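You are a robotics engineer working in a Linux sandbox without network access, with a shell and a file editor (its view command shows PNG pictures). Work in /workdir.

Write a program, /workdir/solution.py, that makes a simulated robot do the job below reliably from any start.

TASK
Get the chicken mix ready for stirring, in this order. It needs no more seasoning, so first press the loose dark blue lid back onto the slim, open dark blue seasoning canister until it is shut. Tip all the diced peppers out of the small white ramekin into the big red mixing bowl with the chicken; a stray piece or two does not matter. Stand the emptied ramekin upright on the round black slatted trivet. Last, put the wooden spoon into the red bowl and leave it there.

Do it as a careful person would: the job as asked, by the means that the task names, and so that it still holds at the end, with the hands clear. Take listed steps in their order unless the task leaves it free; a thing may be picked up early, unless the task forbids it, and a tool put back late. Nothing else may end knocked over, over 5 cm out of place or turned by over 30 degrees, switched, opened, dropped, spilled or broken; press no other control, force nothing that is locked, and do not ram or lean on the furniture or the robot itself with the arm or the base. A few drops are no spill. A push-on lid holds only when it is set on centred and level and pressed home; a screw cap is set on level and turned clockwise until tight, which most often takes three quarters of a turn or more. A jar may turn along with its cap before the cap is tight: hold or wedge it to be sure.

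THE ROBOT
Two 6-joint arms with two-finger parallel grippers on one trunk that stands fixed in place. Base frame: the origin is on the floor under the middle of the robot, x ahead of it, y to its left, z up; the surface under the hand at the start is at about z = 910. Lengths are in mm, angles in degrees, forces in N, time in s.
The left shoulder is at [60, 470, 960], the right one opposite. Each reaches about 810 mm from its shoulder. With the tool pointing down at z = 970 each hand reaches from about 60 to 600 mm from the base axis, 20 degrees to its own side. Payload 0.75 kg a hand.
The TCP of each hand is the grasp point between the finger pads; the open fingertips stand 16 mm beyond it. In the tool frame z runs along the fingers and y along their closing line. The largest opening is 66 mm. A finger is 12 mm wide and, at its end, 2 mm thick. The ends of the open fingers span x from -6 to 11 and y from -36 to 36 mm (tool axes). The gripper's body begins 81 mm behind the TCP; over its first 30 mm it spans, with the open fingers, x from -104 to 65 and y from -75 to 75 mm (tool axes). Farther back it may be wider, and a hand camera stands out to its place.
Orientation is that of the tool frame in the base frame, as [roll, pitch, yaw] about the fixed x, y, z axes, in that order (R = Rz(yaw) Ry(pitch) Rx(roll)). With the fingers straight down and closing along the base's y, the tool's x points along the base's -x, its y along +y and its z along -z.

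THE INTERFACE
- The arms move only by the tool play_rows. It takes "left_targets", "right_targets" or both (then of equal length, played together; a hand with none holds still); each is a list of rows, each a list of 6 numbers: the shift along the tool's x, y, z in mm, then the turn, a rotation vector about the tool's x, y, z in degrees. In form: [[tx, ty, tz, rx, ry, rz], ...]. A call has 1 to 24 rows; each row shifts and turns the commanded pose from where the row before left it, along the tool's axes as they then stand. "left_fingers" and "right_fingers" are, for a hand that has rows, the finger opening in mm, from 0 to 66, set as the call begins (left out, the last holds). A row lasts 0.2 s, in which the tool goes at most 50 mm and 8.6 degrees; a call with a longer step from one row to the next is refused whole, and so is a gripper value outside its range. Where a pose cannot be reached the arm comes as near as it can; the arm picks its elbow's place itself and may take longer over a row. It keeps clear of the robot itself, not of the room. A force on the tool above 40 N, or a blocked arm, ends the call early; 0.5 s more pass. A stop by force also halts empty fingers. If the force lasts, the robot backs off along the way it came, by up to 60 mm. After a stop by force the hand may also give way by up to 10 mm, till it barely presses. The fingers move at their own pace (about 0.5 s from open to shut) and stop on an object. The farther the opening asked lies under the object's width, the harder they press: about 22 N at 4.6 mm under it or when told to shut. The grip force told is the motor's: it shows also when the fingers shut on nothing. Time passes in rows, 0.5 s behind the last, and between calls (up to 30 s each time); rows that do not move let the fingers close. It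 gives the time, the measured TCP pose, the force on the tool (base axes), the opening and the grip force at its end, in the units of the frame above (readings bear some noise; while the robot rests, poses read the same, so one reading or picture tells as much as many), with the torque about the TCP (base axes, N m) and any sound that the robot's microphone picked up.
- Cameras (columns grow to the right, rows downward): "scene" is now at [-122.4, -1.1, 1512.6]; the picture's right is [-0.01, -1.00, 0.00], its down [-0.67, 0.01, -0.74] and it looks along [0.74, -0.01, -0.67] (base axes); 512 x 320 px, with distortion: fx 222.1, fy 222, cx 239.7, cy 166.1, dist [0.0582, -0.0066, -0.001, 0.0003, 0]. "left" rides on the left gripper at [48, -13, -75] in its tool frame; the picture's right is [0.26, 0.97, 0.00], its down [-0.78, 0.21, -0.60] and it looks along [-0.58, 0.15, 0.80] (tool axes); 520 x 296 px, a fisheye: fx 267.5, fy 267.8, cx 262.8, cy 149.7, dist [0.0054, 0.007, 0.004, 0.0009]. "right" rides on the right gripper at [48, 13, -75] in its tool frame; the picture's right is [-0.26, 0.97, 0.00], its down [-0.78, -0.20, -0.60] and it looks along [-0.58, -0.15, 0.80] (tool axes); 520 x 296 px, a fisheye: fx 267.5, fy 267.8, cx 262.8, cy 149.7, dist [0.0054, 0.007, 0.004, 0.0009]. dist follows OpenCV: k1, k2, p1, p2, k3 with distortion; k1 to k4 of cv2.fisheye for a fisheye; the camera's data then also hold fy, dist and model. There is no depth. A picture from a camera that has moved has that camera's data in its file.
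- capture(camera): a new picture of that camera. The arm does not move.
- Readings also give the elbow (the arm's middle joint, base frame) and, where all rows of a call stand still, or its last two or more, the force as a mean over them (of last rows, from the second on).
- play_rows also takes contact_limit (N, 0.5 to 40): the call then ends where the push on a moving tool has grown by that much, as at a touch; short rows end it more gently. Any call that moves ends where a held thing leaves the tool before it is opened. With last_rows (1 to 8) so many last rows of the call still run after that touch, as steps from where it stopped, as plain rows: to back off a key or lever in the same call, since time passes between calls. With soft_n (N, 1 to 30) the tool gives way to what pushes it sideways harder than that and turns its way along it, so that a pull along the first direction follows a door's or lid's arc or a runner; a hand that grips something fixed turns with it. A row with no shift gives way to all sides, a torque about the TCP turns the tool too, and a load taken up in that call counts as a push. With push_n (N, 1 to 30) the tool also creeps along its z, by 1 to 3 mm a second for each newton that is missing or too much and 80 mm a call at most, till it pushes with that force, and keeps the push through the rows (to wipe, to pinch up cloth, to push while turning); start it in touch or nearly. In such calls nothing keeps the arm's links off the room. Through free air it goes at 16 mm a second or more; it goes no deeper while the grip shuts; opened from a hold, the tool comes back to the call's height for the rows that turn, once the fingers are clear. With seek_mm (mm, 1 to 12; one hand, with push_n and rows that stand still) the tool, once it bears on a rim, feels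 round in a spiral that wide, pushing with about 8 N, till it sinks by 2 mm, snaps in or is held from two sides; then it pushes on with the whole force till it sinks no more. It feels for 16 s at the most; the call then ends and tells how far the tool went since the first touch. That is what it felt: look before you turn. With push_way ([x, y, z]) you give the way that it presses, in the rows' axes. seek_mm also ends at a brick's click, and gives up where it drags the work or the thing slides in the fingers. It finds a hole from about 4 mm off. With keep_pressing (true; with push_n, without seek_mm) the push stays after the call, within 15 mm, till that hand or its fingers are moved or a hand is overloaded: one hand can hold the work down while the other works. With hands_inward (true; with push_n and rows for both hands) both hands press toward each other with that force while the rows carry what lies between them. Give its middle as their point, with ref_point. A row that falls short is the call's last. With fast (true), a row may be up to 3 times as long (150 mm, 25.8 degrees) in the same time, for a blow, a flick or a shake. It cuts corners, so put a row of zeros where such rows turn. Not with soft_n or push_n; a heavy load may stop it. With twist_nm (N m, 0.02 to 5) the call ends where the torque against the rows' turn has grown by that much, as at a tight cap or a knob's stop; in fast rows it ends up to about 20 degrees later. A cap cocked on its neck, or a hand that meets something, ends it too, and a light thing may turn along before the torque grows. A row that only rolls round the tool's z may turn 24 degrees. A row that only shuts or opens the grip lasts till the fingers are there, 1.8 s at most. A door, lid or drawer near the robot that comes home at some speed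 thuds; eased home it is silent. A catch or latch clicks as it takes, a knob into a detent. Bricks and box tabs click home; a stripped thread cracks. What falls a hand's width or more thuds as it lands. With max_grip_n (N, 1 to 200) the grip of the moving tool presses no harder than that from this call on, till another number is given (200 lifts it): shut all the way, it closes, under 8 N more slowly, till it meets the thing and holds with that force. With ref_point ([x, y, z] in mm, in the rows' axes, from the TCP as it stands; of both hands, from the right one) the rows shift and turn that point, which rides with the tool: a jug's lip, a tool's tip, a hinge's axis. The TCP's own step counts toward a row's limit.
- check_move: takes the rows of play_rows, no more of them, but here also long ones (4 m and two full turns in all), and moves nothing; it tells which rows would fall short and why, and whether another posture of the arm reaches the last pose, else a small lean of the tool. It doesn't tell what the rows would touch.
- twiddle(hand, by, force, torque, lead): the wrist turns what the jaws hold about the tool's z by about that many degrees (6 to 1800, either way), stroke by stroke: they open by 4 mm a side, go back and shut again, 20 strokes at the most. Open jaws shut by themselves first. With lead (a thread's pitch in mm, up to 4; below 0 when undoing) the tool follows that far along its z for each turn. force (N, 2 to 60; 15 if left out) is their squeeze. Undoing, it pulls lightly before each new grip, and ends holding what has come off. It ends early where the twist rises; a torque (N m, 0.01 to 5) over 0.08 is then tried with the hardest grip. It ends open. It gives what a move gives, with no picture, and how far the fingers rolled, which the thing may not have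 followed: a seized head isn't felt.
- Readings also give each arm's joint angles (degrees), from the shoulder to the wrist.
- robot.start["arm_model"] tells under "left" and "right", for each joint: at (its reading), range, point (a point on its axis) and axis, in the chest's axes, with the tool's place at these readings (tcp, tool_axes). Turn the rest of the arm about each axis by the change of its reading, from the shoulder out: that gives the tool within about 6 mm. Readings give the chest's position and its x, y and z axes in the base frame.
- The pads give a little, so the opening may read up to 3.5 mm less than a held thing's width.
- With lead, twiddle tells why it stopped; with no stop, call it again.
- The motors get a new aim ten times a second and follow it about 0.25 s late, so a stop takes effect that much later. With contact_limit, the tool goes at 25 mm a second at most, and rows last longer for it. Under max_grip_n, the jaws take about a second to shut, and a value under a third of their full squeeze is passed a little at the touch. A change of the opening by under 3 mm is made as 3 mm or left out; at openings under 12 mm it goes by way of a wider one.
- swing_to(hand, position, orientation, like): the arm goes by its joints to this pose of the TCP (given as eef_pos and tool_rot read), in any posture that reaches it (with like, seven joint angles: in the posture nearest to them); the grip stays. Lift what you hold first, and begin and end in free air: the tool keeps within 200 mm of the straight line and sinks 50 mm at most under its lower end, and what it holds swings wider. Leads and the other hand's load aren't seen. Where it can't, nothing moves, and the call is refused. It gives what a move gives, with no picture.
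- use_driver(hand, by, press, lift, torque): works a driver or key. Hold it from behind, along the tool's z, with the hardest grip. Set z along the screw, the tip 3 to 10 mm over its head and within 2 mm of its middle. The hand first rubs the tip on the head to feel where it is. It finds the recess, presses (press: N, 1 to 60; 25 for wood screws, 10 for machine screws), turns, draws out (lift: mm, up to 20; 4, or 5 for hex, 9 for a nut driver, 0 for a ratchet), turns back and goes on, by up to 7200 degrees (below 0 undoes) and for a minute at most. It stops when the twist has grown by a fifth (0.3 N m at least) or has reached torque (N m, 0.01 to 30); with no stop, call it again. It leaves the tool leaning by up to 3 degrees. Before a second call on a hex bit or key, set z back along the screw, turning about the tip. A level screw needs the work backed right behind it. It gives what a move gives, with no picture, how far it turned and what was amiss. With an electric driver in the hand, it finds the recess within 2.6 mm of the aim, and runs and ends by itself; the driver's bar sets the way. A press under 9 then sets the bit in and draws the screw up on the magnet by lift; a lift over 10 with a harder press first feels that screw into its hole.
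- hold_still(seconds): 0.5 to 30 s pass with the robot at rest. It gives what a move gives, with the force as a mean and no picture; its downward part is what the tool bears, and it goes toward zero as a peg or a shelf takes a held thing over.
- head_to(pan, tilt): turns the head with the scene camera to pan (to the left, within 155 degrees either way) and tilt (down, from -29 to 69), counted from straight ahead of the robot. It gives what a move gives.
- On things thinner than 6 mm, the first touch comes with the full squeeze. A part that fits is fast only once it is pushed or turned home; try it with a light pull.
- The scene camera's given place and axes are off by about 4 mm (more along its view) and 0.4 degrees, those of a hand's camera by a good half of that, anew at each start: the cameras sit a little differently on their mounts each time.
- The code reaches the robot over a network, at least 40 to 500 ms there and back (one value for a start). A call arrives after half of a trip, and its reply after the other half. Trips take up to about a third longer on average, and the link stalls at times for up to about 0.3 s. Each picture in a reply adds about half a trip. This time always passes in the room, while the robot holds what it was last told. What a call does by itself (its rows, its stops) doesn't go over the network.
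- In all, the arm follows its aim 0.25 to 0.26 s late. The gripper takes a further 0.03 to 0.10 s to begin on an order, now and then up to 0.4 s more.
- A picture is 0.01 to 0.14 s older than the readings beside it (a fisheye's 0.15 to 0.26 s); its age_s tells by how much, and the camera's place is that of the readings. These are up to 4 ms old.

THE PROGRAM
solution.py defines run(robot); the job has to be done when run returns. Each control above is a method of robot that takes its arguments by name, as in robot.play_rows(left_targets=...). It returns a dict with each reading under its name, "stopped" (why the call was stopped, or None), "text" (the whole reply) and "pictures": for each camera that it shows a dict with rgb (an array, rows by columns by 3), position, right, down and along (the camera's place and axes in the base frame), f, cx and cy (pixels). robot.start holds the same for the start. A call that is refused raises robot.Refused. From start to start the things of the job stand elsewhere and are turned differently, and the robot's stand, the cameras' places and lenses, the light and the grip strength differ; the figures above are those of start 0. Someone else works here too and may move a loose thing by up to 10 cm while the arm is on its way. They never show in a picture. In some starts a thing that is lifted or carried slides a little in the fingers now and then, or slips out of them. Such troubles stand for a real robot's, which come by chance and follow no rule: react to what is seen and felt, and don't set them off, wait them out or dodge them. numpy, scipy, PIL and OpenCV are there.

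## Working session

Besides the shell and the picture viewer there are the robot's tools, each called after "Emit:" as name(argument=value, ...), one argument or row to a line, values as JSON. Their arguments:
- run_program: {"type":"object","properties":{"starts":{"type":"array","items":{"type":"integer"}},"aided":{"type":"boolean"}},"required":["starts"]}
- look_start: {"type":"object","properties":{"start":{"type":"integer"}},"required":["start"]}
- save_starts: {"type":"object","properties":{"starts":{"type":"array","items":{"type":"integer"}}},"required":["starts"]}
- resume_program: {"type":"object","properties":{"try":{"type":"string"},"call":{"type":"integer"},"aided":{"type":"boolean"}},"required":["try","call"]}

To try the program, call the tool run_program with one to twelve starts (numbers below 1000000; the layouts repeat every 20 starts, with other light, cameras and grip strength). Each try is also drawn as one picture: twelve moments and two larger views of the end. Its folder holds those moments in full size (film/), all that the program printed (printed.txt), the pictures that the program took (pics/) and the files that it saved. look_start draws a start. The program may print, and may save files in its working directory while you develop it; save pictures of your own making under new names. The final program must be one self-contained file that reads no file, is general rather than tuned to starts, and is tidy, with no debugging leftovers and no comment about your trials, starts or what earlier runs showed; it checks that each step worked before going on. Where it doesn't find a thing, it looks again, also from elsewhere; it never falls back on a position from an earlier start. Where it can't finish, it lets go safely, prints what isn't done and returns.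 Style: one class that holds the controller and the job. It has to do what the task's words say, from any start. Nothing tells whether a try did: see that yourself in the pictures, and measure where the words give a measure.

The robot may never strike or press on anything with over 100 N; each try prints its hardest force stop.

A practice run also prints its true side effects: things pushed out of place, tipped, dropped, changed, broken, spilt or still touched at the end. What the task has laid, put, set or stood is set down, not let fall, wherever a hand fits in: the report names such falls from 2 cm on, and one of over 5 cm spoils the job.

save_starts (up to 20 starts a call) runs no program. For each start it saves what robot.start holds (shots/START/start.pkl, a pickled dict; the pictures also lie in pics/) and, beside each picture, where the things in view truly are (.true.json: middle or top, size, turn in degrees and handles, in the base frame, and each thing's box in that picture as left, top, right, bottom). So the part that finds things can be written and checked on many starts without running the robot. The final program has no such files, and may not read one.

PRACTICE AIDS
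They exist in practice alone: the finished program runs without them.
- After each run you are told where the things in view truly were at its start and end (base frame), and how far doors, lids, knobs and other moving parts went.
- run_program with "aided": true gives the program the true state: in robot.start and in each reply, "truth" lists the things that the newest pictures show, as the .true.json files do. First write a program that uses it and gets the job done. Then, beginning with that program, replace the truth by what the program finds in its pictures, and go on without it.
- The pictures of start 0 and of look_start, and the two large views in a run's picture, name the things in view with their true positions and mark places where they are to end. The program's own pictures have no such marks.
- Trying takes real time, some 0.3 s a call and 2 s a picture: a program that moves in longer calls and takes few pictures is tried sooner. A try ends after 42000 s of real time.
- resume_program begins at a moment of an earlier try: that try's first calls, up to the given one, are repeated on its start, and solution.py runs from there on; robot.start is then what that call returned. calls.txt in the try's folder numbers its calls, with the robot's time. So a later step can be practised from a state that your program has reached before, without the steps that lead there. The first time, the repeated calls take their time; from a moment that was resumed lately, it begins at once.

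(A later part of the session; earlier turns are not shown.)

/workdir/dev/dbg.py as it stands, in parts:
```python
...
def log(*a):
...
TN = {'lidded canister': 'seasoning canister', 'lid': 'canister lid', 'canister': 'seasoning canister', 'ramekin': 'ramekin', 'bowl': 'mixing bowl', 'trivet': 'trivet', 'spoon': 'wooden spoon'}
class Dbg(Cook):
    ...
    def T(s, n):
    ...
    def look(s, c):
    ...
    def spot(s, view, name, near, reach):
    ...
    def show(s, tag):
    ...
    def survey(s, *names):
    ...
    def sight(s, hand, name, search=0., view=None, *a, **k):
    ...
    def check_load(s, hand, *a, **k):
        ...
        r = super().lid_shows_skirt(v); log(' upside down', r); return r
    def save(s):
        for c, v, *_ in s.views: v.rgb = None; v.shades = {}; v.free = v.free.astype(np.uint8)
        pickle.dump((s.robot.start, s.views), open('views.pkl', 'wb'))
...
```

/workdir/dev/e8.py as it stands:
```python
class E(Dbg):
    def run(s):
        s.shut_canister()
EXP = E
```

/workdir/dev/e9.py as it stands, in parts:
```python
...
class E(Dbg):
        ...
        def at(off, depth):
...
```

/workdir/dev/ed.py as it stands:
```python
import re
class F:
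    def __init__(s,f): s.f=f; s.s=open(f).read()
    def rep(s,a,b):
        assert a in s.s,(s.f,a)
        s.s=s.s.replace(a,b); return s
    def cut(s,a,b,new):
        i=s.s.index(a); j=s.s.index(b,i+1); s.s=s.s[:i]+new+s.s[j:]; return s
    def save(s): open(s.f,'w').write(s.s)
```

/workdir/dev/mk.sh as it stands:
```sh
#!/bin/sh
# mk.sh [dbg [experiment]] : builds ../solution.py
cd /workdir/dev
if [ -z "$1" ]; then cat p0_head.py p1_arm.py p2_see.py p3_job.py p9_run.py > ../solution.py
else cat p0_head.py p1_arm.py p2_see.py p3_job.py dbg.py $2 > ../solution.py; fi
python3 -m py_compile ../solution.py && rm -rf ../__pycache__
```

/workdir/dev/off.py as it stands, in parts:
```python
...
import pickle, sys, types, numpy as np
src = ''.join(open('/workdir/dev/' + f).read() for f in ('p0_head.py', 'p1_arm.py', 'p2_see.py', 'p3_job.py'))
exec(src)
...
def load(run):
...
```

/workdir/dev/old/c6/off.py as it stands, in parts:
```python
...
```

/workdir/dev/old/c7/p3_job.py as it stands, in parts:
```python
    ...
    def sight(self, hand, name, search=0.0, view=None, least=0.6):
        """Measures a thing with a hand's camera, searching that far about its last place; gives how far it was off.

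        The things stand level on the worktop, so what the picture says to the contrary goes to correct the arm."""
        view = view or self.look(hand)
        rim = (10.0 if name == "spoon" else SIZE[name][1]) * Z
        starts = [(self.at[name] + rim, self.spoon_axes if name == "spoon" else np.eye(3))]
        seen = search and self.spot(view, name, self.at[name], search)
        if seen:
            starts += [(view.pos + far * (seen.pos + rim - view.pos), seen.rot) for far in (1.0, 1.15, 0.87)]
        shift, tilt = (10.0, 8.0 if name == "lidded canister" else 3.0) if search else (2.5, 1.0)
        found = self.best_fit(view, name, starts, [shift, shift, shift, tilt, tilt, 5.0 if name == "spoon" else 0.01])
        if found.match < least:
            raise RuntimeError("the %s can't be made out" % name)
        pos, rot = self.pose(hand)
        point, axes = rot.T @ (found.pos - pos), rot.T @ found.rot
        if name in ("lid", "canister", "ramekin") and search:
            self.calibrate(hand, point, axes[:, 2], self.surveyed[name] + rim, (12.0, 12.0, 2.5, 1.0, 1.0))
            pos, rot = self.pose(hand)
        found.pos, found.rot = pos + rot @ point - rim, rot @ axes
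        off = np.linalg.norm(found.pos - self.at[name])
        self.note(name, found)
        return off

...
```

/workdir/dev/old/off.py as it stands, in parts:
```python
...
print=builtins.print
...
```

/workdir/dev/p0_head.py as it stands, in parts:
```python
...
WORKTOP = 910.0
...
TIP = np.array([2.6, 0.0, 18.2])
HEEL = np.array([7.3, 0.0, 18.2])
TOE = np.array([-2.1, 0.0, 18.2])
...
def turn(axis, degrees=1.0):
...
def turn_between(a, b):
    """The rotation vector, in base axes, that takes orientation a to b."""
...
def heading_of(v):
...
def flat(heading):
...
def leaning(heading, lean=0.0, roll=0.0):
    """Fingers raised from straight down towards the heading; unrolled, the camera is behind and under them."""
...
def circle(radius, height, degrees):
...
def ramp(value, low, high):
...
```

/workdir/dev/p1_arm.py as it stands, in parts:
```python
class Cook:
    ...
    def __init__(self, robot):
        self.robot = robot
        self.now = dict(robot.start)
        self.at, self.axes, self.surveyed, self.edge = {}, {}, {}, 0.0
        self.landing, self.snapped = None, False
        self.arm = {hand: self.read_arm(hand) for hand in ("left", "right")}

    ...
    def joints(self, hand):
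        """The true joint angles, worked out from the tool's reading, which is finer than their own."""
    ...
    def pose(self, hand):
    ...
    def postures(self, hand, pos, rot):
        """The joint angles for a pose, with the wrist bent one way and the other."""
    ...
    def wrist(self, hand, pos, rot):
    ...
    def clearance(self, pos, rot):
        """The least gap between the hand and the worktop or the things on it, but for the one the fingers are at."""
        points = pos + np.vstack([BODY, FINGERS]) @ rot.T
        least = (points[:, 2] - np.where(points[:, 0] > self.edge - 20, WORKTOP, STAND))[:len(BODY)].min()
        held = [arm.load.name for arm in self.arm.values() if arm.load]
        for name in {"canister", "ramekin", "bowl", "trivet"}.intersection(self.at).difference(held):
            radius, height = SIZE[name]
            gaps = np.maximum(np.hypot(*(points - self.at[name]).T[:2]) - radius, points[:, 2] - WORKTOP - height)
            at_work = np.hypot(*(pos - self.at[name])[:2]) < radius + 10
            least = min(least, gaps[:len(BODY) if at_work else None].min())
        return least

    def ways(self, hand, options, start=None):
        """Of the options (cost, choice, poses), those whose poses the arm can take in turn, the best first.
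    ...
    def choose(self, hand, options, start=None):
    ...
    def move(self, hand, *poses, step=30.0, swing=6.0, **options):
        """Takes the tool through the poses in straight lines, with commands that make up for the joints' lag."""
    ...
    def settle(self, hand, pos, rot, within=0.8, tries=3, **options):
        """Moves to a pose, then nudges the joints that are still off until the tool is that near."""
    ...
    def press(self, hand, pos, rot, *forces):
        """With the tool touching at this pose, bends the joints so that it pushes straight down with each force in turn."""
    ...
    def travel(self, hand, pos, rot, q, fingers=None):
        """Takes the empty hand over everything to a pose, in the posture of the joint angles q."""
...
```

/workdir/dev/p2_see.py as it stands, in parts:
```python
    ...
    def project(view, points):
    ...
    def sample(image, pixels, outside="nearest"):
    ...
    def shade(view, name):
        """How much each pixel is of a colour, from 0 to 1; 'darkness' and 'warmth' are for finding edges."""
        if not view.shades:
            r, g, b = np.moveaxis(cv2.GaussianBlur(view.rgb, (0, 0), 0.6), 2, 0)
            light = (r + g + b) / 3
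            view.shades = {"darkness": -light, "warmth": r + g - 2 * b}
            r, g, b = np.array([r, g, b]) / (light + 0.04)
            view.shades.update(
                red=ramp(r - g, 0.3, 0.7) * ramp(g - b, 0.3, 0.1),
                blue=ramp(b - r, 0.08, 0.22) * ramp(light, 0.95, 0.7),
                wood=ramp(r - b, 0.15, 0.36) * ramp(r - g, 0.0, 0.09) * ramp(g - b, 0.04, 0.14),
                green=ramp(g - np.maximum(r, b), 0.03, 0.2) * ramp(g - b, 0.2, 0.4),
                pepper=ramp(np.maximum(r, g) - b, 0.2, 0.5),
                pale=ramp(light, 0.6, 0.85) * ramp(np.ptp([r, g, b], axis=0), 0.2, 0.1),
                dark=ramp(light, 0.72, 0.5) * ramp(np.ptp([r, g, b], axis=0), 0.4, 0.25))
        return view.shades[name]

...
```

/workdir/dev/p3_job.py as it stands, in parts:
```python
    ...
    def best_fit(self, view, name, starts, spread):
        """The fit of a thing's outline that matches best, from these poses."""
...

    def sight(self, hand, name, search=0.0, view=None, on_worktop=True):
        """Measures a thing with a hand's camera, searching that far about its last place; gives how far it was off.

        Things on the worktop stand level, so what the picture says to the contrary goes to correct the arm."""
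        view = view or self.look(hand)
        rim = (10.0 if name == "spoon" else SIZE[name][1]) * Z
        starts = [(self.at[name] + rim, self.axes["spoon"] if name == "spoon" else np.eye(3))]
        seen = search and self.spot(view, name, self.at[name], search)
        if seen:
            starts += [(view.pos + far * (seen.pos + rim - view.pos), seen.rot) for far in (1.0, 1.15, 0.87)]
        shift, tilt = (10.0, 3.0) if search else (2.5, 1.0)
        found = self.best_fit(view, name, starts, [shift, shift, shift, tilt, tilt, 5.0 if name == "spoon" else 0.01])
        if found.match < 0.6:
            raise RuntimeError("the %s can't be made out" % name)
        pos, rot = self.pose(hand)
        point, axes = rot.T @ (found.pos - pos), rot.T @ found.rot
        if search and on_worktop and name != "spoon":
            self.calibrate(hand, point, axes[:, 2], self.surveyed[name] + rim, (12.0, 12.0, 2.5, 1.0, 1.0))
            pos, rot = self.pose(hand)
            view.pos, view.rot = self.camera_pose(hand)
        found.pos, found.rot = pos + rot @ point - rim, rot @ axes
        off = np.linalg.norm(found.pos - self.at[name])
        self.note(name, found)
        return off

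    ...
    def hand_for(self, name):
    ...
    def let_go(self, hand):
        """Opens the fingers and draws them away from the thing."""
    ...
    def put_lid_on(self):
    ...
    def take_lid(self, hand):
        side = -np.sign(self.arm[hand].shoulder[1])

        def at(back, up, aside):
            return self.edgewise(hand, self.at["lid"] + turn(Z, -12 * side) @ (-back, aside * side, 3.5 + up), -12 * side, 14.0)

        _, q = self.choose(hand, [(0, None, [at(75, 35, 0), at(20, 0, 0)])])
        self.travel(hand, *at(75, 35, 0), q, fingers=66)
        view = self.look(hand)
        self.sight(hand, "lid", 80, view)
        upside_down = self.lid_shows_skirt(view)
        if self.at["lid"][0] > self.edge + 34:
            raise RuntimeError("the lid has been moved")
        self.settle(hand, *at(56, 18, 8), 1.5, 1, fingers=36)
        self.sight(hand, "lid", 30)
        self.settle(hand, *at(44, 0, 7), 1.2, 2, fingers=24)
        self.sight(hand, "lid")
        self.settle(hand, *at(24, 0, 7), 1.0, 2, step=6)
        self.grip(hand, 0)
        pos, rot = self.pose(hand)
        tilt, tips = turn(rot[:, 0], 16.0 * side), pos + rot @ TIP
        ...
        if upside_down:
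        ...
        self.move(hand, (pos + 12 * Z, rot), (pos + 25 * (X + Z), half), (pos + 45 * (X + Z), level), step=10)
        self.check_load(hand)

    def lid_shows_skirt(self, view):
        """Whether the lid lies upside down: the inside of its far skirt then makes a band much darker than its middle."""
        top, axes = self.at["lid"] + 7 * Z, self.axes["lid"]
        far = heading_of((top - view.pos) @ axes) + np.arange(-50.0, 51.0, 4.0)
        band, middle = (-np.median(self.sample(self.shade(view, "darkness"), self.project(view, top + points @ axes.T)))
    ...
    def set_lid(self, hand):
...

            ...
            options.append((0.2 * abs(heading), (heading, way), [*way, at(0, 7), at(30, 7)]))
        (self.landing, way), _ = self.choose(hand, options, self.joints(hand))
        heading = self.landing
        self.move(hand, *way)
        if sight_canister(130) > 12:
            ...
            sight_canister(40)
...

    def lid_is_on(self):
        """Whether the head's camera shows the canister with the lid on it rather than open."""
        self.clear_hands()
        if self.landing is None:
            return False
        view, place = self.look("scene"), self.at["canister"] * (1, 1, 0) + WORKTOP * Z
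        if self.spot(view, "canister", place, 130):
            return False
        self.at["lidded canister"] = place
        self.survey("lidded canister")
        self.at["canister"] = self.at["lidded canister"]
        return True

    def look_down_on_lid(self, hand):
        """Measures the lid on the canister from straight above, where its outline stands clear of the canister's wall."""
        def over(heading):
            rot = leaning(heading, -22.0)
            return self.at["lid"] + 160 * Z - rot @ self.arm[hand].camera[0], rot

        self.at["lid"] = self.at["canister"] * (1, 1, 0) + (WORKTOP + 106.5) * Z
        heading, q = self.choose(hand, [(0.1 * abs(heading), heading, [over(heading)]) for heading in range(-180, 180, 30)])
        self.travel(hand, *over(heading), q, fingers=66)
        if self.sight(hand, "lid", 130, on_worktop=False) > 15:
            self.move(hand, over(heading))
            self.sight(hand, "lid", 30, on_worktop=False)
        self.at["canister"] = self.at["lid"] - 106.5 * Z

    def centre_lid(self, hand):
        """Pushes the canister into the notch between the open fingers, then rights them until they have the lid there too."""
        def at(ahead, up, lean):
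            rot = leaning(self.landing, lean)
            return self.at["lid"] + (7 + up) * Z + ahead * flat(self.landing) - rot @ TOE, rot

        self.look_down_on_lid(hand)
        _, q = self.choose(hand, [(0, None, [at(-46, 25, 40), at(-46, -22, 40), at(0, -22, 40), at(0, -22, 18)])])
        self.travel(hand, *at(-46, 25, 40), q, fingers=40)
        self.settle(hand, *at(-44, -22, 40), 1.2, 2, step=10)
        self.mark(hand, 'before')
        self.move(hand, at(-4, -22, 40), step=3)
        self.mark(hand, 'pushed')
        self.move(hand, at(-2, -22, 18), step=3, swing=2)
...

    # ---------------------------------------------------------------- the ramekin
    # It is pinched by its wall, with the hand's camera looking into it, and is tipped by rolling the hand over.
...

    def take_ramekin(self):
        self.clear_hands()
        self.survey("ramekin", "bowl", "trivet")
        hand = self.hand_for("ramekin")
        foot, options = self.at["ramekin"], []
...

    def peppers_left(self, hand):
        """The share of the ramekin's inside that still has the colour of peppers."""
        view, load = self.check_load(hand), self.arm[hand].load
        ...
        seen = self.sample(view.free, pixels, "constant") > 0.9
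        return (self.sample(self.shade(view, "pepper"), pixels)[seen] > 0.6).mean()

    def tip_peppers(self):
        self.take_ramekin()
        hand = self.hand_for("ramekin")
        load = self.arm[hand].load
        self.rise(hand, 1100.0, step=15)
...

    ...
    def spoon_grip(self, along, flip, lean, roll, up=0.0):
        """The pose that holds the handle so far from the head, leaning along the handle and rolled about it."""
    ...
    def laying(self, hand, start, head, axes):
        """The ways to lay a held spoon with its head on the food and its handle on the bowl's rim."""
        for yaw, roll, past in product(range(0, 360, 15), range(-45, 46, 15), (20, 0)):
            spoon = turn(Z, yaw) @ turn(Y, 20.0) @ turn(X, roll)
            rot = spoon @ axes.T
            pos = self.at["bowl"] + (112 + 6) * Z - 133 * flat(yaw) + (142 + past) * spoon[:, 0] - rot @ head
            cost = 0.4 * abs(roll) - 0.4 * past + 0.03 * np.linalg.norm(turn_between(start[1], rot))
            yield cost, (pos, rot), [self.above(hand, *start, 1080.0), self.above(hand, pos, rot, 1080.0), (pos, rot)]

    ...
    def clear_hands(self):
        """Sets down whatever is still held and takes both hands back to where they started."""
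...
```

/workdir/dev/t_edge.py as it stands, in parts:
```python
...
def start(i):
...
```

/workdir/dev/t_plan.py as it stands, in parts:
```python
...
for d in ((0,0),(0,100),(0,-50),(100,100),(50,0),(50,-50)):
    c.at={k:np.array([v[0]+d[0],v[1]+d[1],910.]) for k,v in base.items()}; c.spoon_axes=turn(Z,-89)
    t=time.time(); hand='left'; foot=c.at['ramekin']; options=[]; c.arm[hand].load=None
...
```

View /workdir/dev/m.png

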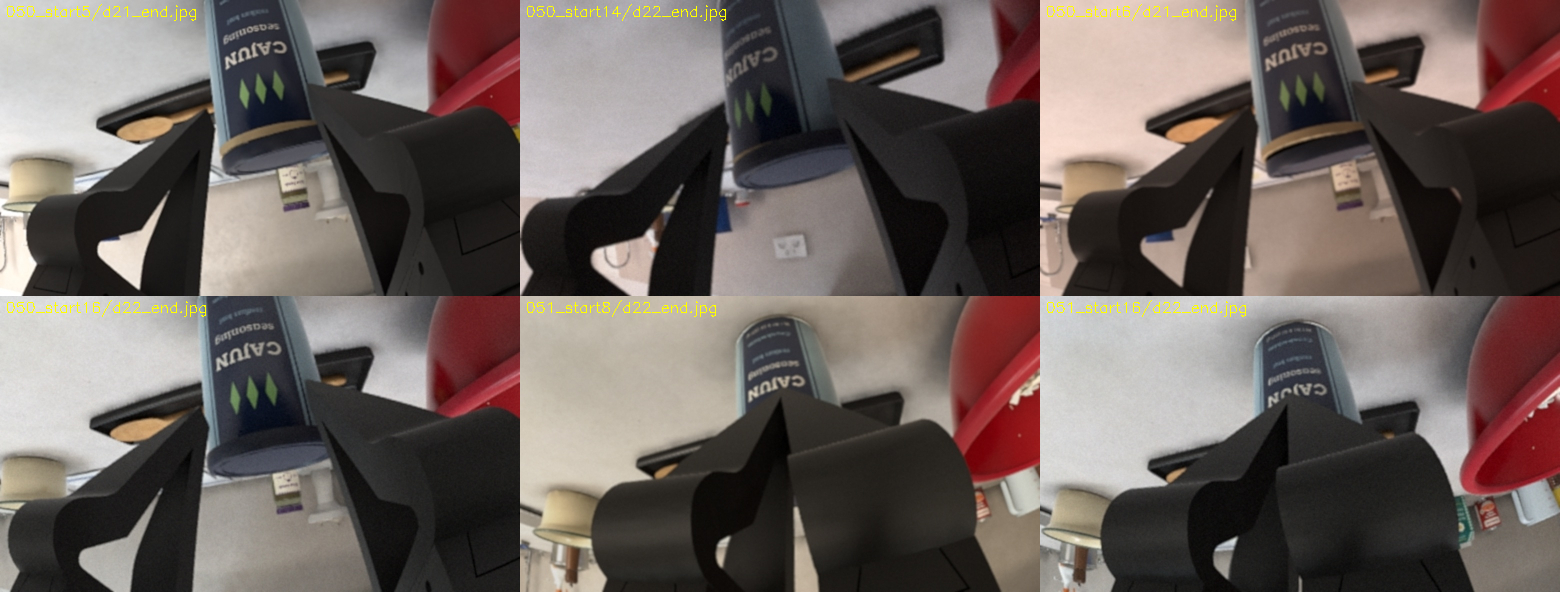

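```bash
cd /workdir/dev; cat > t_brass.py <<'EOF'
exec(open('off.py').read())
import glob
seen=set()
for run in sorted(glob.glob('../runs/049_*')+glob.glob('../runs/050_*')):
    c,V=load(run.split('/')[-1]); c0=None
    for i,s in enumerate(V[-7:]):
        l,k=s.truth['canister lid'],s.truth['seasoning canister']
        d=np.array(l['centre'])-k['centre']; c0=np.array(k['centre']) if c0 is None else c0
        if k['tilt'] or l['tilt']>11 or d[0]<-4 or (run,*d) in seen: continue
        seen.add((run,*d))
        top=(s.at['canister']+np.array(k['centre'])-c0)*(1,1,0)+1020*Z
        az=heading_of(s.view.pos-top)+np.arange(-50,51,12.5)
        pts=top+circle(32.6,0,az)+np.arange(-12,8,0.25)[:,None,None]*Z
        px=c.project(s.view,pts); free=c.sample(s.view.free,px,'constant').min(0)>0.9
        t=(c.sample(c.shade(s.view,'wood'),px)>0.5).sum(0)*0.25
        print(run[8:], d[:2], 't',l['tilt'], 'high %4.0f'%((heading_of(-d)-az[4]+180)%360-180), ' '.join('%3.1f'%x if f else ' - ' for x,f in zip(t,free)))
EOF
python3 t_brass.py
```

```text
049_start0 [0. 0.] t 0 high   16  -   -  0.0 0.0 0.0 0.0 0.0 0.0  - 
049_start1 [-4.  1.] t 7 high -180  -   -   -  0.0 0.0 0.0 0.0 0.0  - 
049_start1 [0. 0.] t 0 high   15  -   -   -  0.0 0.0 0.0 0.0 0.0  - 
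049_start14 [2. 2.] t 5 high   73  -   -  3.5 4.0 5.0 5.2 5.5 5.5  - 
049_start14 [-2. -5.] t 7 high  -82  -   -  0.0 1.5 2.8 3.8 4.5 4.8  - 
049_start14 [ 2. -6.] t 7 high  -41  -   -  6.2 5.8 6.2 5.5 4.5  -   - 
049_start16 [-4. -1.] t 7 high -160  -   -  0.0 0.0 0.0 0.0 0.0 0.0 0.0
049_start3 [0. 1.] t 0 high  105  -   -  0.0 0.0 0.0 0.0 0.0 0.0  - 
049_start3 [0. 0.] t 0 high   15  -   -  0.0 0.0 0.0 0.0 0.0 0.0 0.0
049_start4 [0. 0.] t 0 high   15  -   -  0.0 0.0 0.0 0.0 0.0 0.0 0.0
049_start5 [-3.  3.] t 11 high  142  -   -  0.0 0.0 0.0 0.0 0.0 0.0  - 
049_start5 [0. 0.] t 0 high    7  -   -   -  0.0 0.0 0.0 0.0 0.0  - 
050_start14 [-4.  2.] t 7 high -180  -   -  0.0 0.0 0.0 0.0 0.0 0.0  - 
050_start14 [0. 2.] t 5 high  117  -   -  0.0 0.0 0.0 0.0 0.0 0.0  - 
050_start15 [-2.  1.] t 6 high  159  -   -   -  0.0 0.0 0.0 0.0 0.0  - 
050_start15 [1. 0.] t 0 high    5  -   -   -  0.0 0.0 0.0 0.0 0.0  - 
050_start16 [-2.  1.] t 5 high  160  -   -   -  0.0 0.0 0.0 0.0 0.0  - 
050_start16 [0. 0.] t 0 high    6  -   -   -  0.0 0.0 0.0 0.0 0.0  - 
050_start17 [-4.  0.] t 6 high -165  -   -  0.0 0.0 0.0 0.0 0.0  -   - 
050_start17 [0. 0.] t 0 high   15  -   -  0.0 0.0 0.0 0.0 0.0 0.0  - 
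050_start2 [-2.  2.] t 5 high  140  -   -   -  0.0 0.0 0.0 0.0  -   - 
050_start2 [0. 0.] t 0 high    5  -   -   -  0.0 0.0 0.0 0.0 0.0  - 
050_start2 [1. 0.] t 0 high    4  -   -   -  0.0 0.0 0.0 0.0 0.0 0.0
050_start5 [1. 2.] t 5 high   69  -   -   -  3.0 3.5 4.0 3.8 1.5  - 
050_start6 [-3.  0.] t 5 high -175  -   -  0.0 0.0 0.0 0.0 0.0 0.0  - 
050_start6 [4. 3.] t 7 high   42  -   -  5.0 5.8 4.8 5.5 6.2 5.2 4.0
050_start7 [-1.  2.] t 5 high  132  -   -   -  0.0 0.0 0.0 0.0 0.5  - 
050_start7 [0. 0.] t 0 high   15  -   -  0.0 0.0 0.0 0.0 0.0 0.0 0.0
```

```bash
cd /workdir/dev; export PYTHONPATH=.; cat > /tmp/e.py <<'EOF'
from ed import *
f = F('p3_job.py')
f.rep('''    def sight(self, hand, name, search=0.0, view=None, on_worktop=True):''', '''    def sight(self, hand, name, search=0.0, view=None):''')
f.rep('Things on the worktop stand level, so', 'The things stand level on the worktop, so')
f.rep('if search and on_worktop and name != "spoon":', 'if search and name != "spoon":')
f.rep('''        (self.landing, way), _ = self.choose(hand, options, self.joints(hand))
        heading = self.landing
''', '''        (heading, way), _ = self.choose(hand, options, self.joints(hand))
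''')
f.rep('''        self.check_load(hand)
        self.let_go(hand)

    def lid_is_on''', '''        self.check_load(hand)
        self.let_go(hand)
        self.look_down_on_lid(hand)
        self.nudge_lid(hand, heading, (12, 18, 21))

    def lid_is_on''')
f.cut('    def lid_is_on', '    # ---------------------------------------------------------------- the ramekin', '''    def lid_is_on(self):
        """Whether the head's camera shows the canister with the lid on it rather than open."""
        self.clear_hands()
        if "canister" not in self.at:
            return False
        place = self.at["lidded canister"] = self.at["canister"] * (1, 1, 0) + WORKTOP * Z
        if self.spot(self.look("scene"), "canister", place, 130):
            return False
        self.survey("lidded canister")
        self.at["canister"] = self.at["lidded canister"]
        return True

    def look_down_on_lid(self, hand):
        """Measures the lid on the canister from straight above, where its outline stands clear of the canister's wall."""
        def over(heading):
            rot = leaning(heading, -22.0)
            return self.at["lid"] + 160 * Z - rot @ self.arm[hand].camera[0], rot

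        self.at["lid"] = self.at["canister"] * (1, 1, 0) + (WORKTOP + 106.5) * Z
        bearing = self.bearing(hand, self.at["lid"])
        heading, q = self.choose(hand, [(0.1 * abs(turned - 225), bearing + turned, [over(bearing + turned)]) for turned in range(0, 360, 15)])
        self.travel(hand, *over(heading), q, fingers=66)
        for _ in range(2):
            view, last = self.look(hand), self.at["lid"]
            seen = self.spot(view, "lid", last, 130)
            if not seen:
                raise RuntimeError("the lid is not on the canister")
            ray = seen.pos + 7 * Z - view.pos
            top = view.pos + ray * (last[2] + 7 - view.pos[2]) / ray[2]
            top = self.best_fit(view, "lid", [(top, np.eye(3))], [3, 3, 0.3, 3, 3, 0.01]).pos
            self.at["lid"] = np.array([top[0], top[1], last[2]])
            self.at["canister"] = self.at["lid"] - 106.5 * Z
            if np.linalg.norm(self.at["lid"] - last) < 25:
                break
            self.move(hand, over(heading))

    def high_side(self, hand):
        """The heading of the side on which the lid rides high and bares the canister's brass rim, or None if none shows."""
        def beside(heading):
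            rot = leaning(heading, 35.0)
            return self.at["lid"] + 22 * Z - 52 * flat(heading) - rot @ TIP, rot

        sides, bared = [], []
        for wanted in (40, -40):
            heading, q = self.choose(hand, [(abs(heading - wanted), heading, [beside(heading)]) for heading in range(-60, 61, 10)])
            self.travel(hand, *beside(heading), q)
            view = self.look(hand)
            facing = heading_of(view.pos - self.at["lid"]) + np.arange(-50.0, 51.0, 5.0)
            pixels = self.project(view, self.at["lid"] + circle(32.6, 0, facing) + np.arange(-9, 11, 0.25)[:, None, None] * Z)
            seen = self.sample(view.free, pixels, "constant").min(0) > 0.9
            sides.extend(facing[seen])
            bared.extend(0.25 * (self.sample(self.shade(view, "wood"), pixels) > 0.5).sum(0)[seen])
            self.show('side'); log('  bared', int(facing[seen][0]), ''.join('%x' % min(15, b * 2) if 0 else '%x' % int(min(15, b * 2)) for b in bared[-seen.sum():]))
        if np.sum(bared) < 6:
            return None
        headings = np.arange(0.0, 360.0, 5.0)
        expected = np.clip(0.5 + 6 * np.cos(np.radians(headings[:, None] - sides)), 0, 5)
        return headings[((np.minimum(bared, 5) - expected) ** 2).sum(1).argmin()]

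    def nudge_lid(self, hand, heading, strokes):
        """Pushes the lid on with the edge of the shut fingers, letting it settle after each stroke, until its skirt meets the wall."""
        def at(ahead, up):
            corner, flare = (HEEL, 12.0) if roll else (TOE, 20.0)
            rot, overhang = leaning(heading, lean, roll), 13 * np.tan(np.radians(max(flare - lean, 0)))
            return self.at["lid"] + up * Z + (ahead - 34 - overhang) * flat(heading) - rot @ corner, rot

        options = []
        for lean, roll in product(range(-15, 26, 10), (0, 180)):
            options.append((0.4 * abs(lean - (15 if roll else 25)), (lean, roll), [at(-14, 35), at(-14, -9), at(strokes[-1], -6)]))
        (lean, roll), q = self.choose(hand, options)
        self.travel(hand, *at(-14, 35), q, fingers=0)
        back = -14
        for stroke in strokes:
            self.settle(hand, *at(back, -8), 1.2, 1, step=10)
            self.move(hand, at(stroke, -6), step=2)
            back = stroke - 16
        self.move(hand, at(back, -7), step=4)
        self.at["canister"] = self.at["canister"] + (strokes[-1] - 4) * flat(heading)

    def press_lid(self, hand):
        def at(up):
            rot = leaning(self.bearing(hand, self.at["lid"]), 15.0)
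            return self.at["lid"] + (7 + up) * Z - rot @ TIP, rot

        _, q = self.choose(hand, [(0, None, [at(30), at(0)])])
        self.travel(hand, *at(30), q, fingers=0)
        self.settle(hand, *at(10), 1.2, 2)
        self.move(hand, at(0), step=3)
        for force in (9, 15, 20, 24, 28, 32):
            if self.snapped or np.linalg.norm(self.now[hand + "_ft_force"]) > 35:
                break
            self.press(hand, *at(0), *np.linspace(force - 5, force, 5))
        self.move(hand, at(22), step=5)

    def shut_canister(self):
        if not self.snapped and not self.lid_is_on():
            self.put_lid_on()
        hand = self.hand_for("canister")
        for _ in range(6):
            if self.snapped:
                return
            self.look_down_on_lid(hand)
            heading = self.high_side(hand)
            if heading is None:
                self.press_lid(hand)
                if self.snapped:
                    return
                self.look_down_on_lid(hand)
            self.nudge_lid(hand, heading or 0.0, (6, 10))
        raise RuntimeError("the lid has not snapped home")

''')
f.save()
f = F('p1_arm.py')
f.rep('self.landing, self.snapped = None, False', 'self.snapped = False')
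f.save()
f = F('dbg.py')
f.rep("    def save(s):", '''    def lidstate(s):
        l, c = (s.truth[TN[n]] for n in ('lid', 'canister')); d = np.array(l['centre']) - c['centre']
        return 'lid-can %d,%d,%d t%d high %.0f can %d,%d' % (*d, l['tilt'], heading_of(-d) % 360, *c['centre'][:2])
    def look_down_on_lid(s, hand):
        try: super().look_down_on_lid(hand)
        finally: s.show('down'); log('LID down v%d c%d' % (len(s.views) - 1, s.calls), 'err', (s.at['lid'] - s.T('lid'))[:2], 'match %.2f' % max([0] + [f[0] for f in s.fits]), 'score %.2f' % s.score, s.lidstate())
    def high_side(s, hand):
        h = super().high_side(hand); log('LID high', h); return h
    def save(s):''')
f.save()
EOF
python3 /tmp/e.py; ./mk.sh dbg e8.py
```

```text
(no output)
```

```bash
cd /workdir/dev; export PYTHONPATH=.; cat > /tmp/e.py <<'EOF'
from ed import *
f = F('p2_see.py')
f.rep('''                pepper=ramp(np.maximum(r, g) - b, 0.2, 0.5),
''', '''                greenish=ramp(g - b, 0.2, 0.5),
                pepper=ramp(np.maximum(r, g) - b, 0.2, 0.5),
''')
f.save()
f = F('p3_job.py')
f.rep('''"""The share of the ramekin's inside that still has the colour of peppers."""''', '''"""The share of the ramekin's inside that is still green or yellow; red may be the bowl, mirrored in the glaze."""''')
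f.rep('self.shade(view, "pepper"), pixels)[seen]', 'self.shade(view, "greenish"), pixels)[seen]')
f.rep('if search and name != "spoon":', 'if search and name != "spoon" and name in self.surveyed:')
f.rep('''        pos, rot = self.pose(hand)
        self.arm[hand].load = SimpleNamespace(''', '''        pos, rot = self.pose(hand)
        self.surveyed.pop(name, None)
        self.arm[hand].load = SimpleNamespace(''')
f.rep('''    def take_ramekin(self):
        self.clear_hands()
        self.survey("ramekin", "bowl", "trivet")
''', '''    def take_ramekin(self):
''')
f.rep('''    def tip_peppers(self):
        self.take_ramekin()''', '''    def tip_peppers(self):
        self.clear_hands()
        self.survey("ramekin", "bowl", "trivet")
        self.take_ramekin()''')
f.save()
EOF
python3 /tmp/e.py; sed -i 's/c.spoon_axes=turn(Z,-89)/c.axes["spoon"]=turn(Z,-89)/; s/c.spoon_axes/c.axes["spoon"]/' t_plan.py; cat t_plan.py
```

```text
exec(open('off.py').read())
import time
c,V=load('021_start5')
base=dict(canister=(400,-280),lid=(340,-380),ramekin=(360,190),bowl=(400,-50),trivet=(340,360),spoon=(537,-453))
for d in ((0,0),(0,100),(0,-50),(100,100),(50,0),(50,-50)):
    c.at={k:np.array([v[0]+d[0],v[1]+d[1],910.]) for k,v in base.items()}; c.axes["spoon"]=turn(Z,-89)
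    t=time.time(); hand='left'; foot=c.at['ramekin']; options=[]; c.arm[hand].load=None
    for offset, side in product(range(-100, 101, 10), (1, -1)):
        heading = c.bearing(hand, foot) + offset
        options.append((0.1 * abs(offset), (heading, side), [c.pinch(foot, heading, side, up) for up in (70, 0)]))
    for (heading, side), q in c.ways(hand, options):
        pos, rot = c.pinch(foot, heading, side); held = rot.T @ (foot + 58 * Z - pos), rot.T
        w=next(c.ways(hand, c.pouring(hand, (pos, rot), side, *held), q),None)
        if w: break
    else: print(d,'no pour',time.time()-t); continue
    poses=w[0]; qq=q
    print(d,'off',round(heading-c.bearing(hand,foot)),side,q.round(),'%.1fs'%(time.time()-t))
    for p,r in between([(pos,rot),poses[0]],100,20): qq=c.inverse(hand,p,r,qq)
    q0=qq
    for p,r in poses:
        qq=c.inverse(hand,p,r,qq); u=r@held[1][:,2]; rim=p+r@held[0]; low=rim+44*unit(-Z+u[2]*u+1e-6)
        if d==(0,0) or p is poses[-1][0]: print('    ',p.round(),'tilt %.0f'%np.degrees(np.arccos(min(u[2],1))),'lip',(low-c.at['bowl']).round(),qq.round(),'span %.0f'%np.linalg.norm(c.wrist(hand,p,r)))
    c.arm[hand].load=types.SimpleNamespace(name='ramekin')
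    w=next(c.ways(hand,c.standing(hand,poses[0],*held),q0),None); print('    stand',w and (w[0][0].round(),round(heading_of(w[0][1][:,2]))))
    t=time.time(); hand='right'
    options = [(0.2 * (grip[0] - 88) + 0.2 * abs(grip[2]) + 0.8 * abs(grip[3]), grip, [c.spoon_grip(*grip, up) for up in (60, 0)])
                   for grip in product((88, 125), (0, 180), range(-30, 46, 15), range(-24, 25, 8))]
    for grip, q in c.ways(hand, options):
        pos, rot = c.spoon_grip(*grip); ax=rot.T @ c.axes["spoon"]
        w=next(c.ways(hand, c.laying(hand, (pos, rot), rot.T @ (c.at["spoon"] + 10 * Z - pos), ax), q),None)
        if w: sp=w[0][1]@ax; print('    spoon',grip,q.round(),'lay',w[0][0].round(),'yaw %.0f roll %.0f'%(heading_of(sp[:,0]),np.degrees(np.arcsin(sp[2,1]/.94))),'%.1fs'%(time.time()-t)); break
    else: print('    no spoon',time.time()-t)
```

```bash
cd /workdir/dev; cat > t_spoon.py <<'EOF'
exec(open('off.py').read())
import time
c,V=load('048_start0')
base=dict(canister=(408,-280),ramekin=(340,360),bowl=(400,-50),trivet=(340,360),spoon=(537,-453))
for d in ((0,0),(0,100),(0,-50),(100,100),(50,0),(50,-50)):
    c.at={k:np.array([v[0]+d[0],v[1]+d[1],910.]) for k,v in base.items()}; c.axes["spoon"]=turn(Z,-89); c.edge=220+d[0]
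    t=time.time(); hand='right'; n=0
    options = [(0.2 * (grip[0] - 88) + 0.2 * abs(grip[2]) + 0.8 * abs(grip[3]), grip, [c.spoon_grip(*grip, up) for up in (60, 0)])
                   for grip in product((88, 125), (0, 180), range(-30, 46, 15), range(-24, 25, 8))]
    for grip, q in c.ways(hand, options):
        n+=1
        pos, rot = c.spoon_grip(*grip); ax=rot.T @ c.axes["spoon"]
        w=next(c.ways(hand, c.laying(hand, (pos, rot), rot.T @ (c.at["spoon"] + 10 * Z - pos), ax), q),None)
        if w: sp=w[0][1]@ax; print(d,'spoon',n,grip,q.round(),'lay',w[0][0].round(),'yaw %.0f roll %.0f'%(heading_of(sp[:,0]),np.degrees(np.arcsin(sp[2,1]/.94))),'%.1fs'%(time.time()-t)); break
    else:
        print(d,'no spoon',n,time.time()-t)
        for cost,g,poses in sorted(options,key=lambda o:o[0]):
            sp=[np.linalg.norm(c.wrist(hand,*p)) for p in poses]
            if max(sp)<600: print(g,np.round(sp),round(min(c.clearance(*p) for p in poses)),c.postures(hand,*poses[0])[0].round(), end=' | ')
EOF
python3 t_spoon.py | cut -c1-2500
```

```text
(0, 0) spoon 1 (88, 0, 0, 0) [ 12.  26.  66.   0.  87. 101.] lay [ 400.    8. 1010.] yaw -90 roll 0 0.1s
(0, 100) spoon 7 (88, 0, 0, 8) [ 24.  27.  65.  -3.  80. 114.] lay [ 332.   85. 1017.] yaw -30 roll 15 0.5s
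(0, -50) spoon 1 (88, 0, 0, 0) [ 6. 25. 69.  0. 86. 95.] lay [ 429.  -50. 1010.] yaw -120 roll 0 0.1s
(100, 100) no spoon 32 1.5568087100982666
(88, 0, -30, 8) [595. 578.] 31 [10. 49. 33. 28. 86. 98.] | (88, 180, -30, 8) [596. 579.] 35 [ 11.  49.  32.  28.  87. -81.] | (88, 0, 0, 16) [598. 579.] 33 [ 21.  48.  29.  -5.  87. 110.] | (88, 180, 0, 16) [600. 581.] 28 [ 22.  49.  27.  -6.  89. -70.] | (88, 0, -15, 16) [582. 563.] 40 [ 16.  41.  43.  11.  76. 102.] | (88, 180, -15, 16) [584. 564.] 30 [ 16.  42.  42.  11.  77. -78.] | (88, 0, -30, 16) [571. 553.] 26 [10. 40. 51. 29. 71. 90.] | (88, 180, -30, 16) [571. 554.] 27 [ 11.  40.  50.  28.  72. -89.] | (88, 0, 0, 24) [571. 551.] 25 [ 22.  38.  50.  -9.  70. 113.] | (88, 180, 0, 24) [573. 553.] 22 [ 23.  38.  49.  -9.  70. -67.] | (88, 0, -15, 24) [555. 536.] 30 [ 17.  34.  59.  10.  61. 100.] | (88, 0, 15, 24) [591. 573.] 2 [ 27.  46.  36. -24.  83. 119.] | (88, 180, -15, 24) [556. 537.] 20 [ 17.  34.  58.   9.  61. -80.] | (88, 180, 15, 24) [593. 576.] -3 [ 28.  47.  34. -24.  84. -61.] | (125, 0, -15, 16) [592. 573.] 24 [ 20.  46.  36.   9.  79. 106.] | (125, 180, -15, 16) [594. 575.] 19 [ 20.  46.  34.   9.  80. -73.] | (88, 0, -30, 24) [546. 528.] 20 [11. 34. 63. 30. 59. 83.] | (88, 180, -30, 24) [546. 529.] 18 [ 11.  33.  62.  30.  59. -96.] | (125, 0, -30, 16) [577. 560.] 26 [14. 42. 47. 27. 71. 95.] | (125, 180, -30, 16) [579. 561.] 27 [ 15.  42.  46.  27.  72. -84.] | (125, 0, 0, 24) [584. 565.] -6 [ 26.  42.  42. -10.  74. 116.] | (125, 180, 0, 24) [586. 567.] -11 [ 26.  43.  40. -10.  75. -64.] | (125, 0, -15, 24) [565. 547.] 19 [ 20.  37.  53.   7.  63. 104.] | (125, 180, -15, 24) [567. 548.] 15 [ 21.  37.  53.   7.  63. -75.] | (125, 0, -30, 24) [553. 536.] 20 [15. 35. 60. 28. 58. 88.] | (125, 180, -30, 24)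 [554. 537.] 14 [ 15.  35.  59.  28.  58. -91.] | (50, 0) spoon 4 (88, 0, 0, 8) [ 12.  31.  58.  -1.  82. 101.] lay [ 420.   -0. 1010.] yaw -60 roll 0 0.3s
(50, -50) spoon 2 (88, 180, -15, 0) [  0.  37.  50.  15.  93. -90.] lay [ 450.  -21. 1019.] yaw -90 roll 0 0.2s
```

```bash
cd /workdir/dev; export PYTHONPATH=.; cat > /tmp/e.py <<'EOF'
from ed import *
f = F('p3_job.py')
f.rep('''        for yaw, roll, past in product(range(0, 360, 15), range(-45, 46, 15), (20, 0)):
            spoon = turn(Z, yaw) @ turn(Y, 20.0) @ turn(X, roll)
            rot = spoon @ axes.T
            pos = self.at["bowl"] + (112 + 6) * Z - 133 * flat(yaw) + (142 + past) * spoon[:, 0] - rot @ head
            cost = 0.4 * abs(roll) - 0.4 * past + 0.03 * np.linalg.norm(turn_between(start[1], rot))
''', '''        for yaw, roll, aside in product(range(0, 360, 15), range(-30, 31, 15), (0, 30, -30, 55, -55)):
            spoon = turn(Z, yaw) @ turn(Y, 20.0) @ turn(X, roll)
            rest = self.at["bowl"] + turn(Z, yaw) @ (-np.sqrt(133 ** 2 - aside ** 2), aside, 112 + 6)
            rot = spoon @ axes.T
            pos = rest + 160 * spoon[:, 0] - rot @ head
            cost = 0.4 * abs(roll) + 0.4 * abs(aside) + 0.03 * np.linalg.norm(turn_between(start[1], rot))
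''')
f.save()
EOF
python3 /tmp/e.py; python3 t_spoon.py | cut -c1-300
```

```text
Traceback (most recent call last):
  File "/workdir/dev/t_spoon.py", line 1, in <module>
    exec(open('off.py').read())
    ~~~~^^^^^^^^^^^^^^^^^^^^^^^
  File "<string>", line 4, in <module>
  File "<string>", line 6, in <module>
ModuleNotFoundError: No module named 'cv2'
```

```bash
cd /workdir/dev; python3 t_spoon.py | cut -c1-300
```

```text
(0, 0) spoon 1 (88, 0, 0, 0) [ 12.  26.  66.   0.  87. 101.] lay [ 400.   10. 1011.] yaw -90 roll 0 0.1s
(0, 100) spoon 1 (88, 0, 0, 0) [ 23.  34.  53.   0.  93. 112.] lay [ 337.   67. 1011.] yaw -45 roll 15 0.1s
(0, -50) spoon 1 (88, 0, 0, 0) [ 6. 25. 69.  0. 86. 95.] lay [ 430.  -48. 1011.] yaw -120 roll 0 0.2s
(100, 100) no spoon 32 2.373816967010498
(88, 0, -30, 8) [595. 578.] 31 [10. 49. 33. 28. 86. 98.] | (88, 180, -30, 8) [596. 579.] 35 [ 11.  49.  32.  28.  87. -81.] | (88, 0, 0, 16) [598. 579.] 33 [ 21.  48.  29.  -5.  87. 110.] | (88, 180, 0, 16) [600. 581.] 28 [ 22.  49.  27.  -6.  89. -70.] | (88, 0, -15, 16) [582. 563.] 40 [ 16.  41.  
(50, -50) spoon 2 (88, 180, -15, 0) [  0.  37.  50.  15.  93. -90.] lay [ 450.  -38. 1012.] yaw -90 roll 0 0.3s
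```

```bash
cd /workdir/dev; cat >> t_spoon.py <<'EOF'
d=(100,100); c.at={k:np.array([v[0]+d[0],v[1]+d[1],910.]) for k,v in base.items()}; c.edge=320
res=[]
for grip in product((88,125,160), (0,), range(-45, 46, 15), (0,8,16,24,32)):
    ps=[c.spoon_grip(*grip,up) for up in (60,0)]; sp=max(np.linalg.norm(c.wrist(hand,*p)) for p in ps); g=min(c.clearance(*p) for p in ps)
    if sp>600 or g<3: continue
    pos, rot = ps[1]; ax=rot.T @ c.axes["spoon"]
    for cost,(p,r),poses in c.laying(hand, (pos, rot), rot.T @ (c.at["spoon"] + 10 * Z - pos), ax):
        s2=np.linalg.norm(c.wrist(hand,p,r))
        if s2<625:
            g2=c.clearance(p,r); S=r@ax
            res.append((max(s2-600,0)+max(3-g2,0),grip,round(sp),round(g),'lay',p.round(),round(s2),round(g2),'yaw %.0f roll %.0f'%(heading_of(S[:,0]),np.degrees(np.arcsin(S[2,1]/.94)))))
for r in sorted(res,key=lambda r:r[0])[:10]: print(*r)
EOF
python3 t_spoon.py | tail -10 | cut -c1-200
```

```text
3.8484194229754394 (88, 0, 0, 24) 571 25 lay [ 425.   62. 1010.] 589 -1 yaw -60 roll -0
3.8484194229754394 (88, 0, 0, 24) 571 25 lay [ 424.   42. 1010.] 584 -1 yaw -45 roll -0
3.8484194229754394 (88, 0, 0, 24) 571 25 lay [ 429.   23. 1010.] 591 -1 yaw -30 roll -0
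4.215997616766003 (88, 0, 0, 32) 543 13 lay [ 438.   99. 1008.] 598 -1 yaw -90 roll 15
4.215997616766003 (88, 0, 0, 32) 543 13 lay [ 422.   41. 1008.] 506 -1 yaw -45 roll 15
4.21599761676606 (88, 0, 0, 32) 543 13 lay [ 428.   81. 1008.] 555 -1 yaw -75 roll 15
4.21599761676606 (88, 0, 0, 32) 543 13 lay [ 427.   21. 1008.] 509 -1 yaw -30 roll 15
4.21599761676606 (88, 0, 0, 32) 543 13 lay [ 437.    3. 1008.] 530 -1 yaw -15 roll 15
4.215997616766089 (88, 0, 0, 32) 543 13 lay [ 451.  -12. 1008.] 566 -1 yaw -0 roll 15
4.215997616766117 (88, 0, 0, 32) 543 13 lay [ 422.   61. 1008.] 522 -1 yaw -60 roll 15
```

```bash
cd /workdir/dev; python3 - <<'EOF'
from ed import *
f = F('p1_arm.py')
f.rep('''            gaps = np.maximum(np.hypot(*(points - self.at[name]).T[:2]) - radius, points[:, 2] - WORKTOP - height)
''', '''            outside, over = np.hypot(*(points - self.at[name]).T[:2]) - radius, points[:, 2] - WORKTOP - height
            gaps = np.maximum(outside, over)
            if name == "bowl":
                gaps = np.maximum(gaps, np.minimum(-outside - 20, over + 30))
''')
f.save()
EOF
python3 t_spoon.py | head -6 | cut -c1-200; cat > e10.py <<'EOF'
class E(Dbg):
    def attempt(s, words, step):
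        log('STEP', words, 'c%d' % s.calls); return super().attempt(words, step)
    def clear_hands(s):
        super().clear_hands()
    def lay_spoon(s):
        super().lay_spoon(); s.look('right'); s.show('laid'); s.clear_hands(); s.look('scene'); s.show('end')
EXP = E
EOF
./mk.sh dbg e10.py
```

```text
(0, 0) spoon 1 (88, 0, 0, 0) [ 12.  26.  66.   0.  87. 101.] lay [ 382.    7. 1011.] yaw -75 roll 15 0.2s
(0, 100) spoon 1 (88, 0, 0, 0) [ 23.  34.  53.   0.  93. 112.] lay [ 378.  108. 1010.] yaw -45 roll 30 0.1s
(0, -50) spoon 1 (88, 0, 0, 0) [ 6. 25. 69.  0. 86. 95.] lay [ 398.  -40. 1011.] yaw -90 roll 15 0.2s
(100, 100) spoon 4 (88, 180, -30, 16) [ 11.  40.  50.  28.  72. -89.] lay [ 459.  111. 1011.] yaw -105 roll -15 0.3s
(50, 0) spoon 2 (88, 180, -30, 0) [  0.  37.  54.  30.  90. -91.] lay [ 450.   10. 1011.] yaw -90 roll -0 0.3s
(50, -50) spoon 1 (88, 0, -15, 0) [-0. 37. 50. 15. 93. 90.] lay [ 450.  -42. 1009.] yaw -90 roll 0 0.2s
```

```bash
cd /workdir/dev; sed -i 's/cost = 0.4 \* abs(roll) + 0.4 \* abs(aside)/cost = 1.2 * abs(roll) + 0.4 * abs(aside)/' p3_job.py; python3 t_spoon.py | head -6 | cut -c1-200; ./mk.sh dbg e10.py
```

```text
(0, 0) spoon 1 (88, 0, 0, 0) [ 12.  26.  66.   0.  87. 101.] lay [ 400.   10. 1011.] yaw -90 roll 0 0.2s
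(0, 100) spoon 1 (88, 0, 0, 0) [ 23.  34.  53.   0.  93. 112.] lay [ 337.   67. 1011.] yaw -45 roll 15 0.1s
(0, -50) spoon 1 (88, 0, 0, 0) [ 6. 25. 69.  0. 86. 95.] lay [ 430.  -48. 1011.] yaw -120 roll 0 0.2s
(100, 100) spoon 4 (88, 180, -30, 16) [ 11.  40.  50.  28.  72. -89.] lay [ 459.  111. 1011.] yaw -105 roll -15 0.3s
(50, 0) spoon 2 (88, 180, -30, 0) [  0.  37.  54.  30.  90. -91.] lay [ 450.   10. 1011.] yaw -90 roll -0 0.2s
(50, -50) spoon 1 (88, 0, -15, 0) [-0. 37. 50. 15. 93. 90.] lay [ 450.  -42. 1009.] yaw -90 roll 0 0.1s
```

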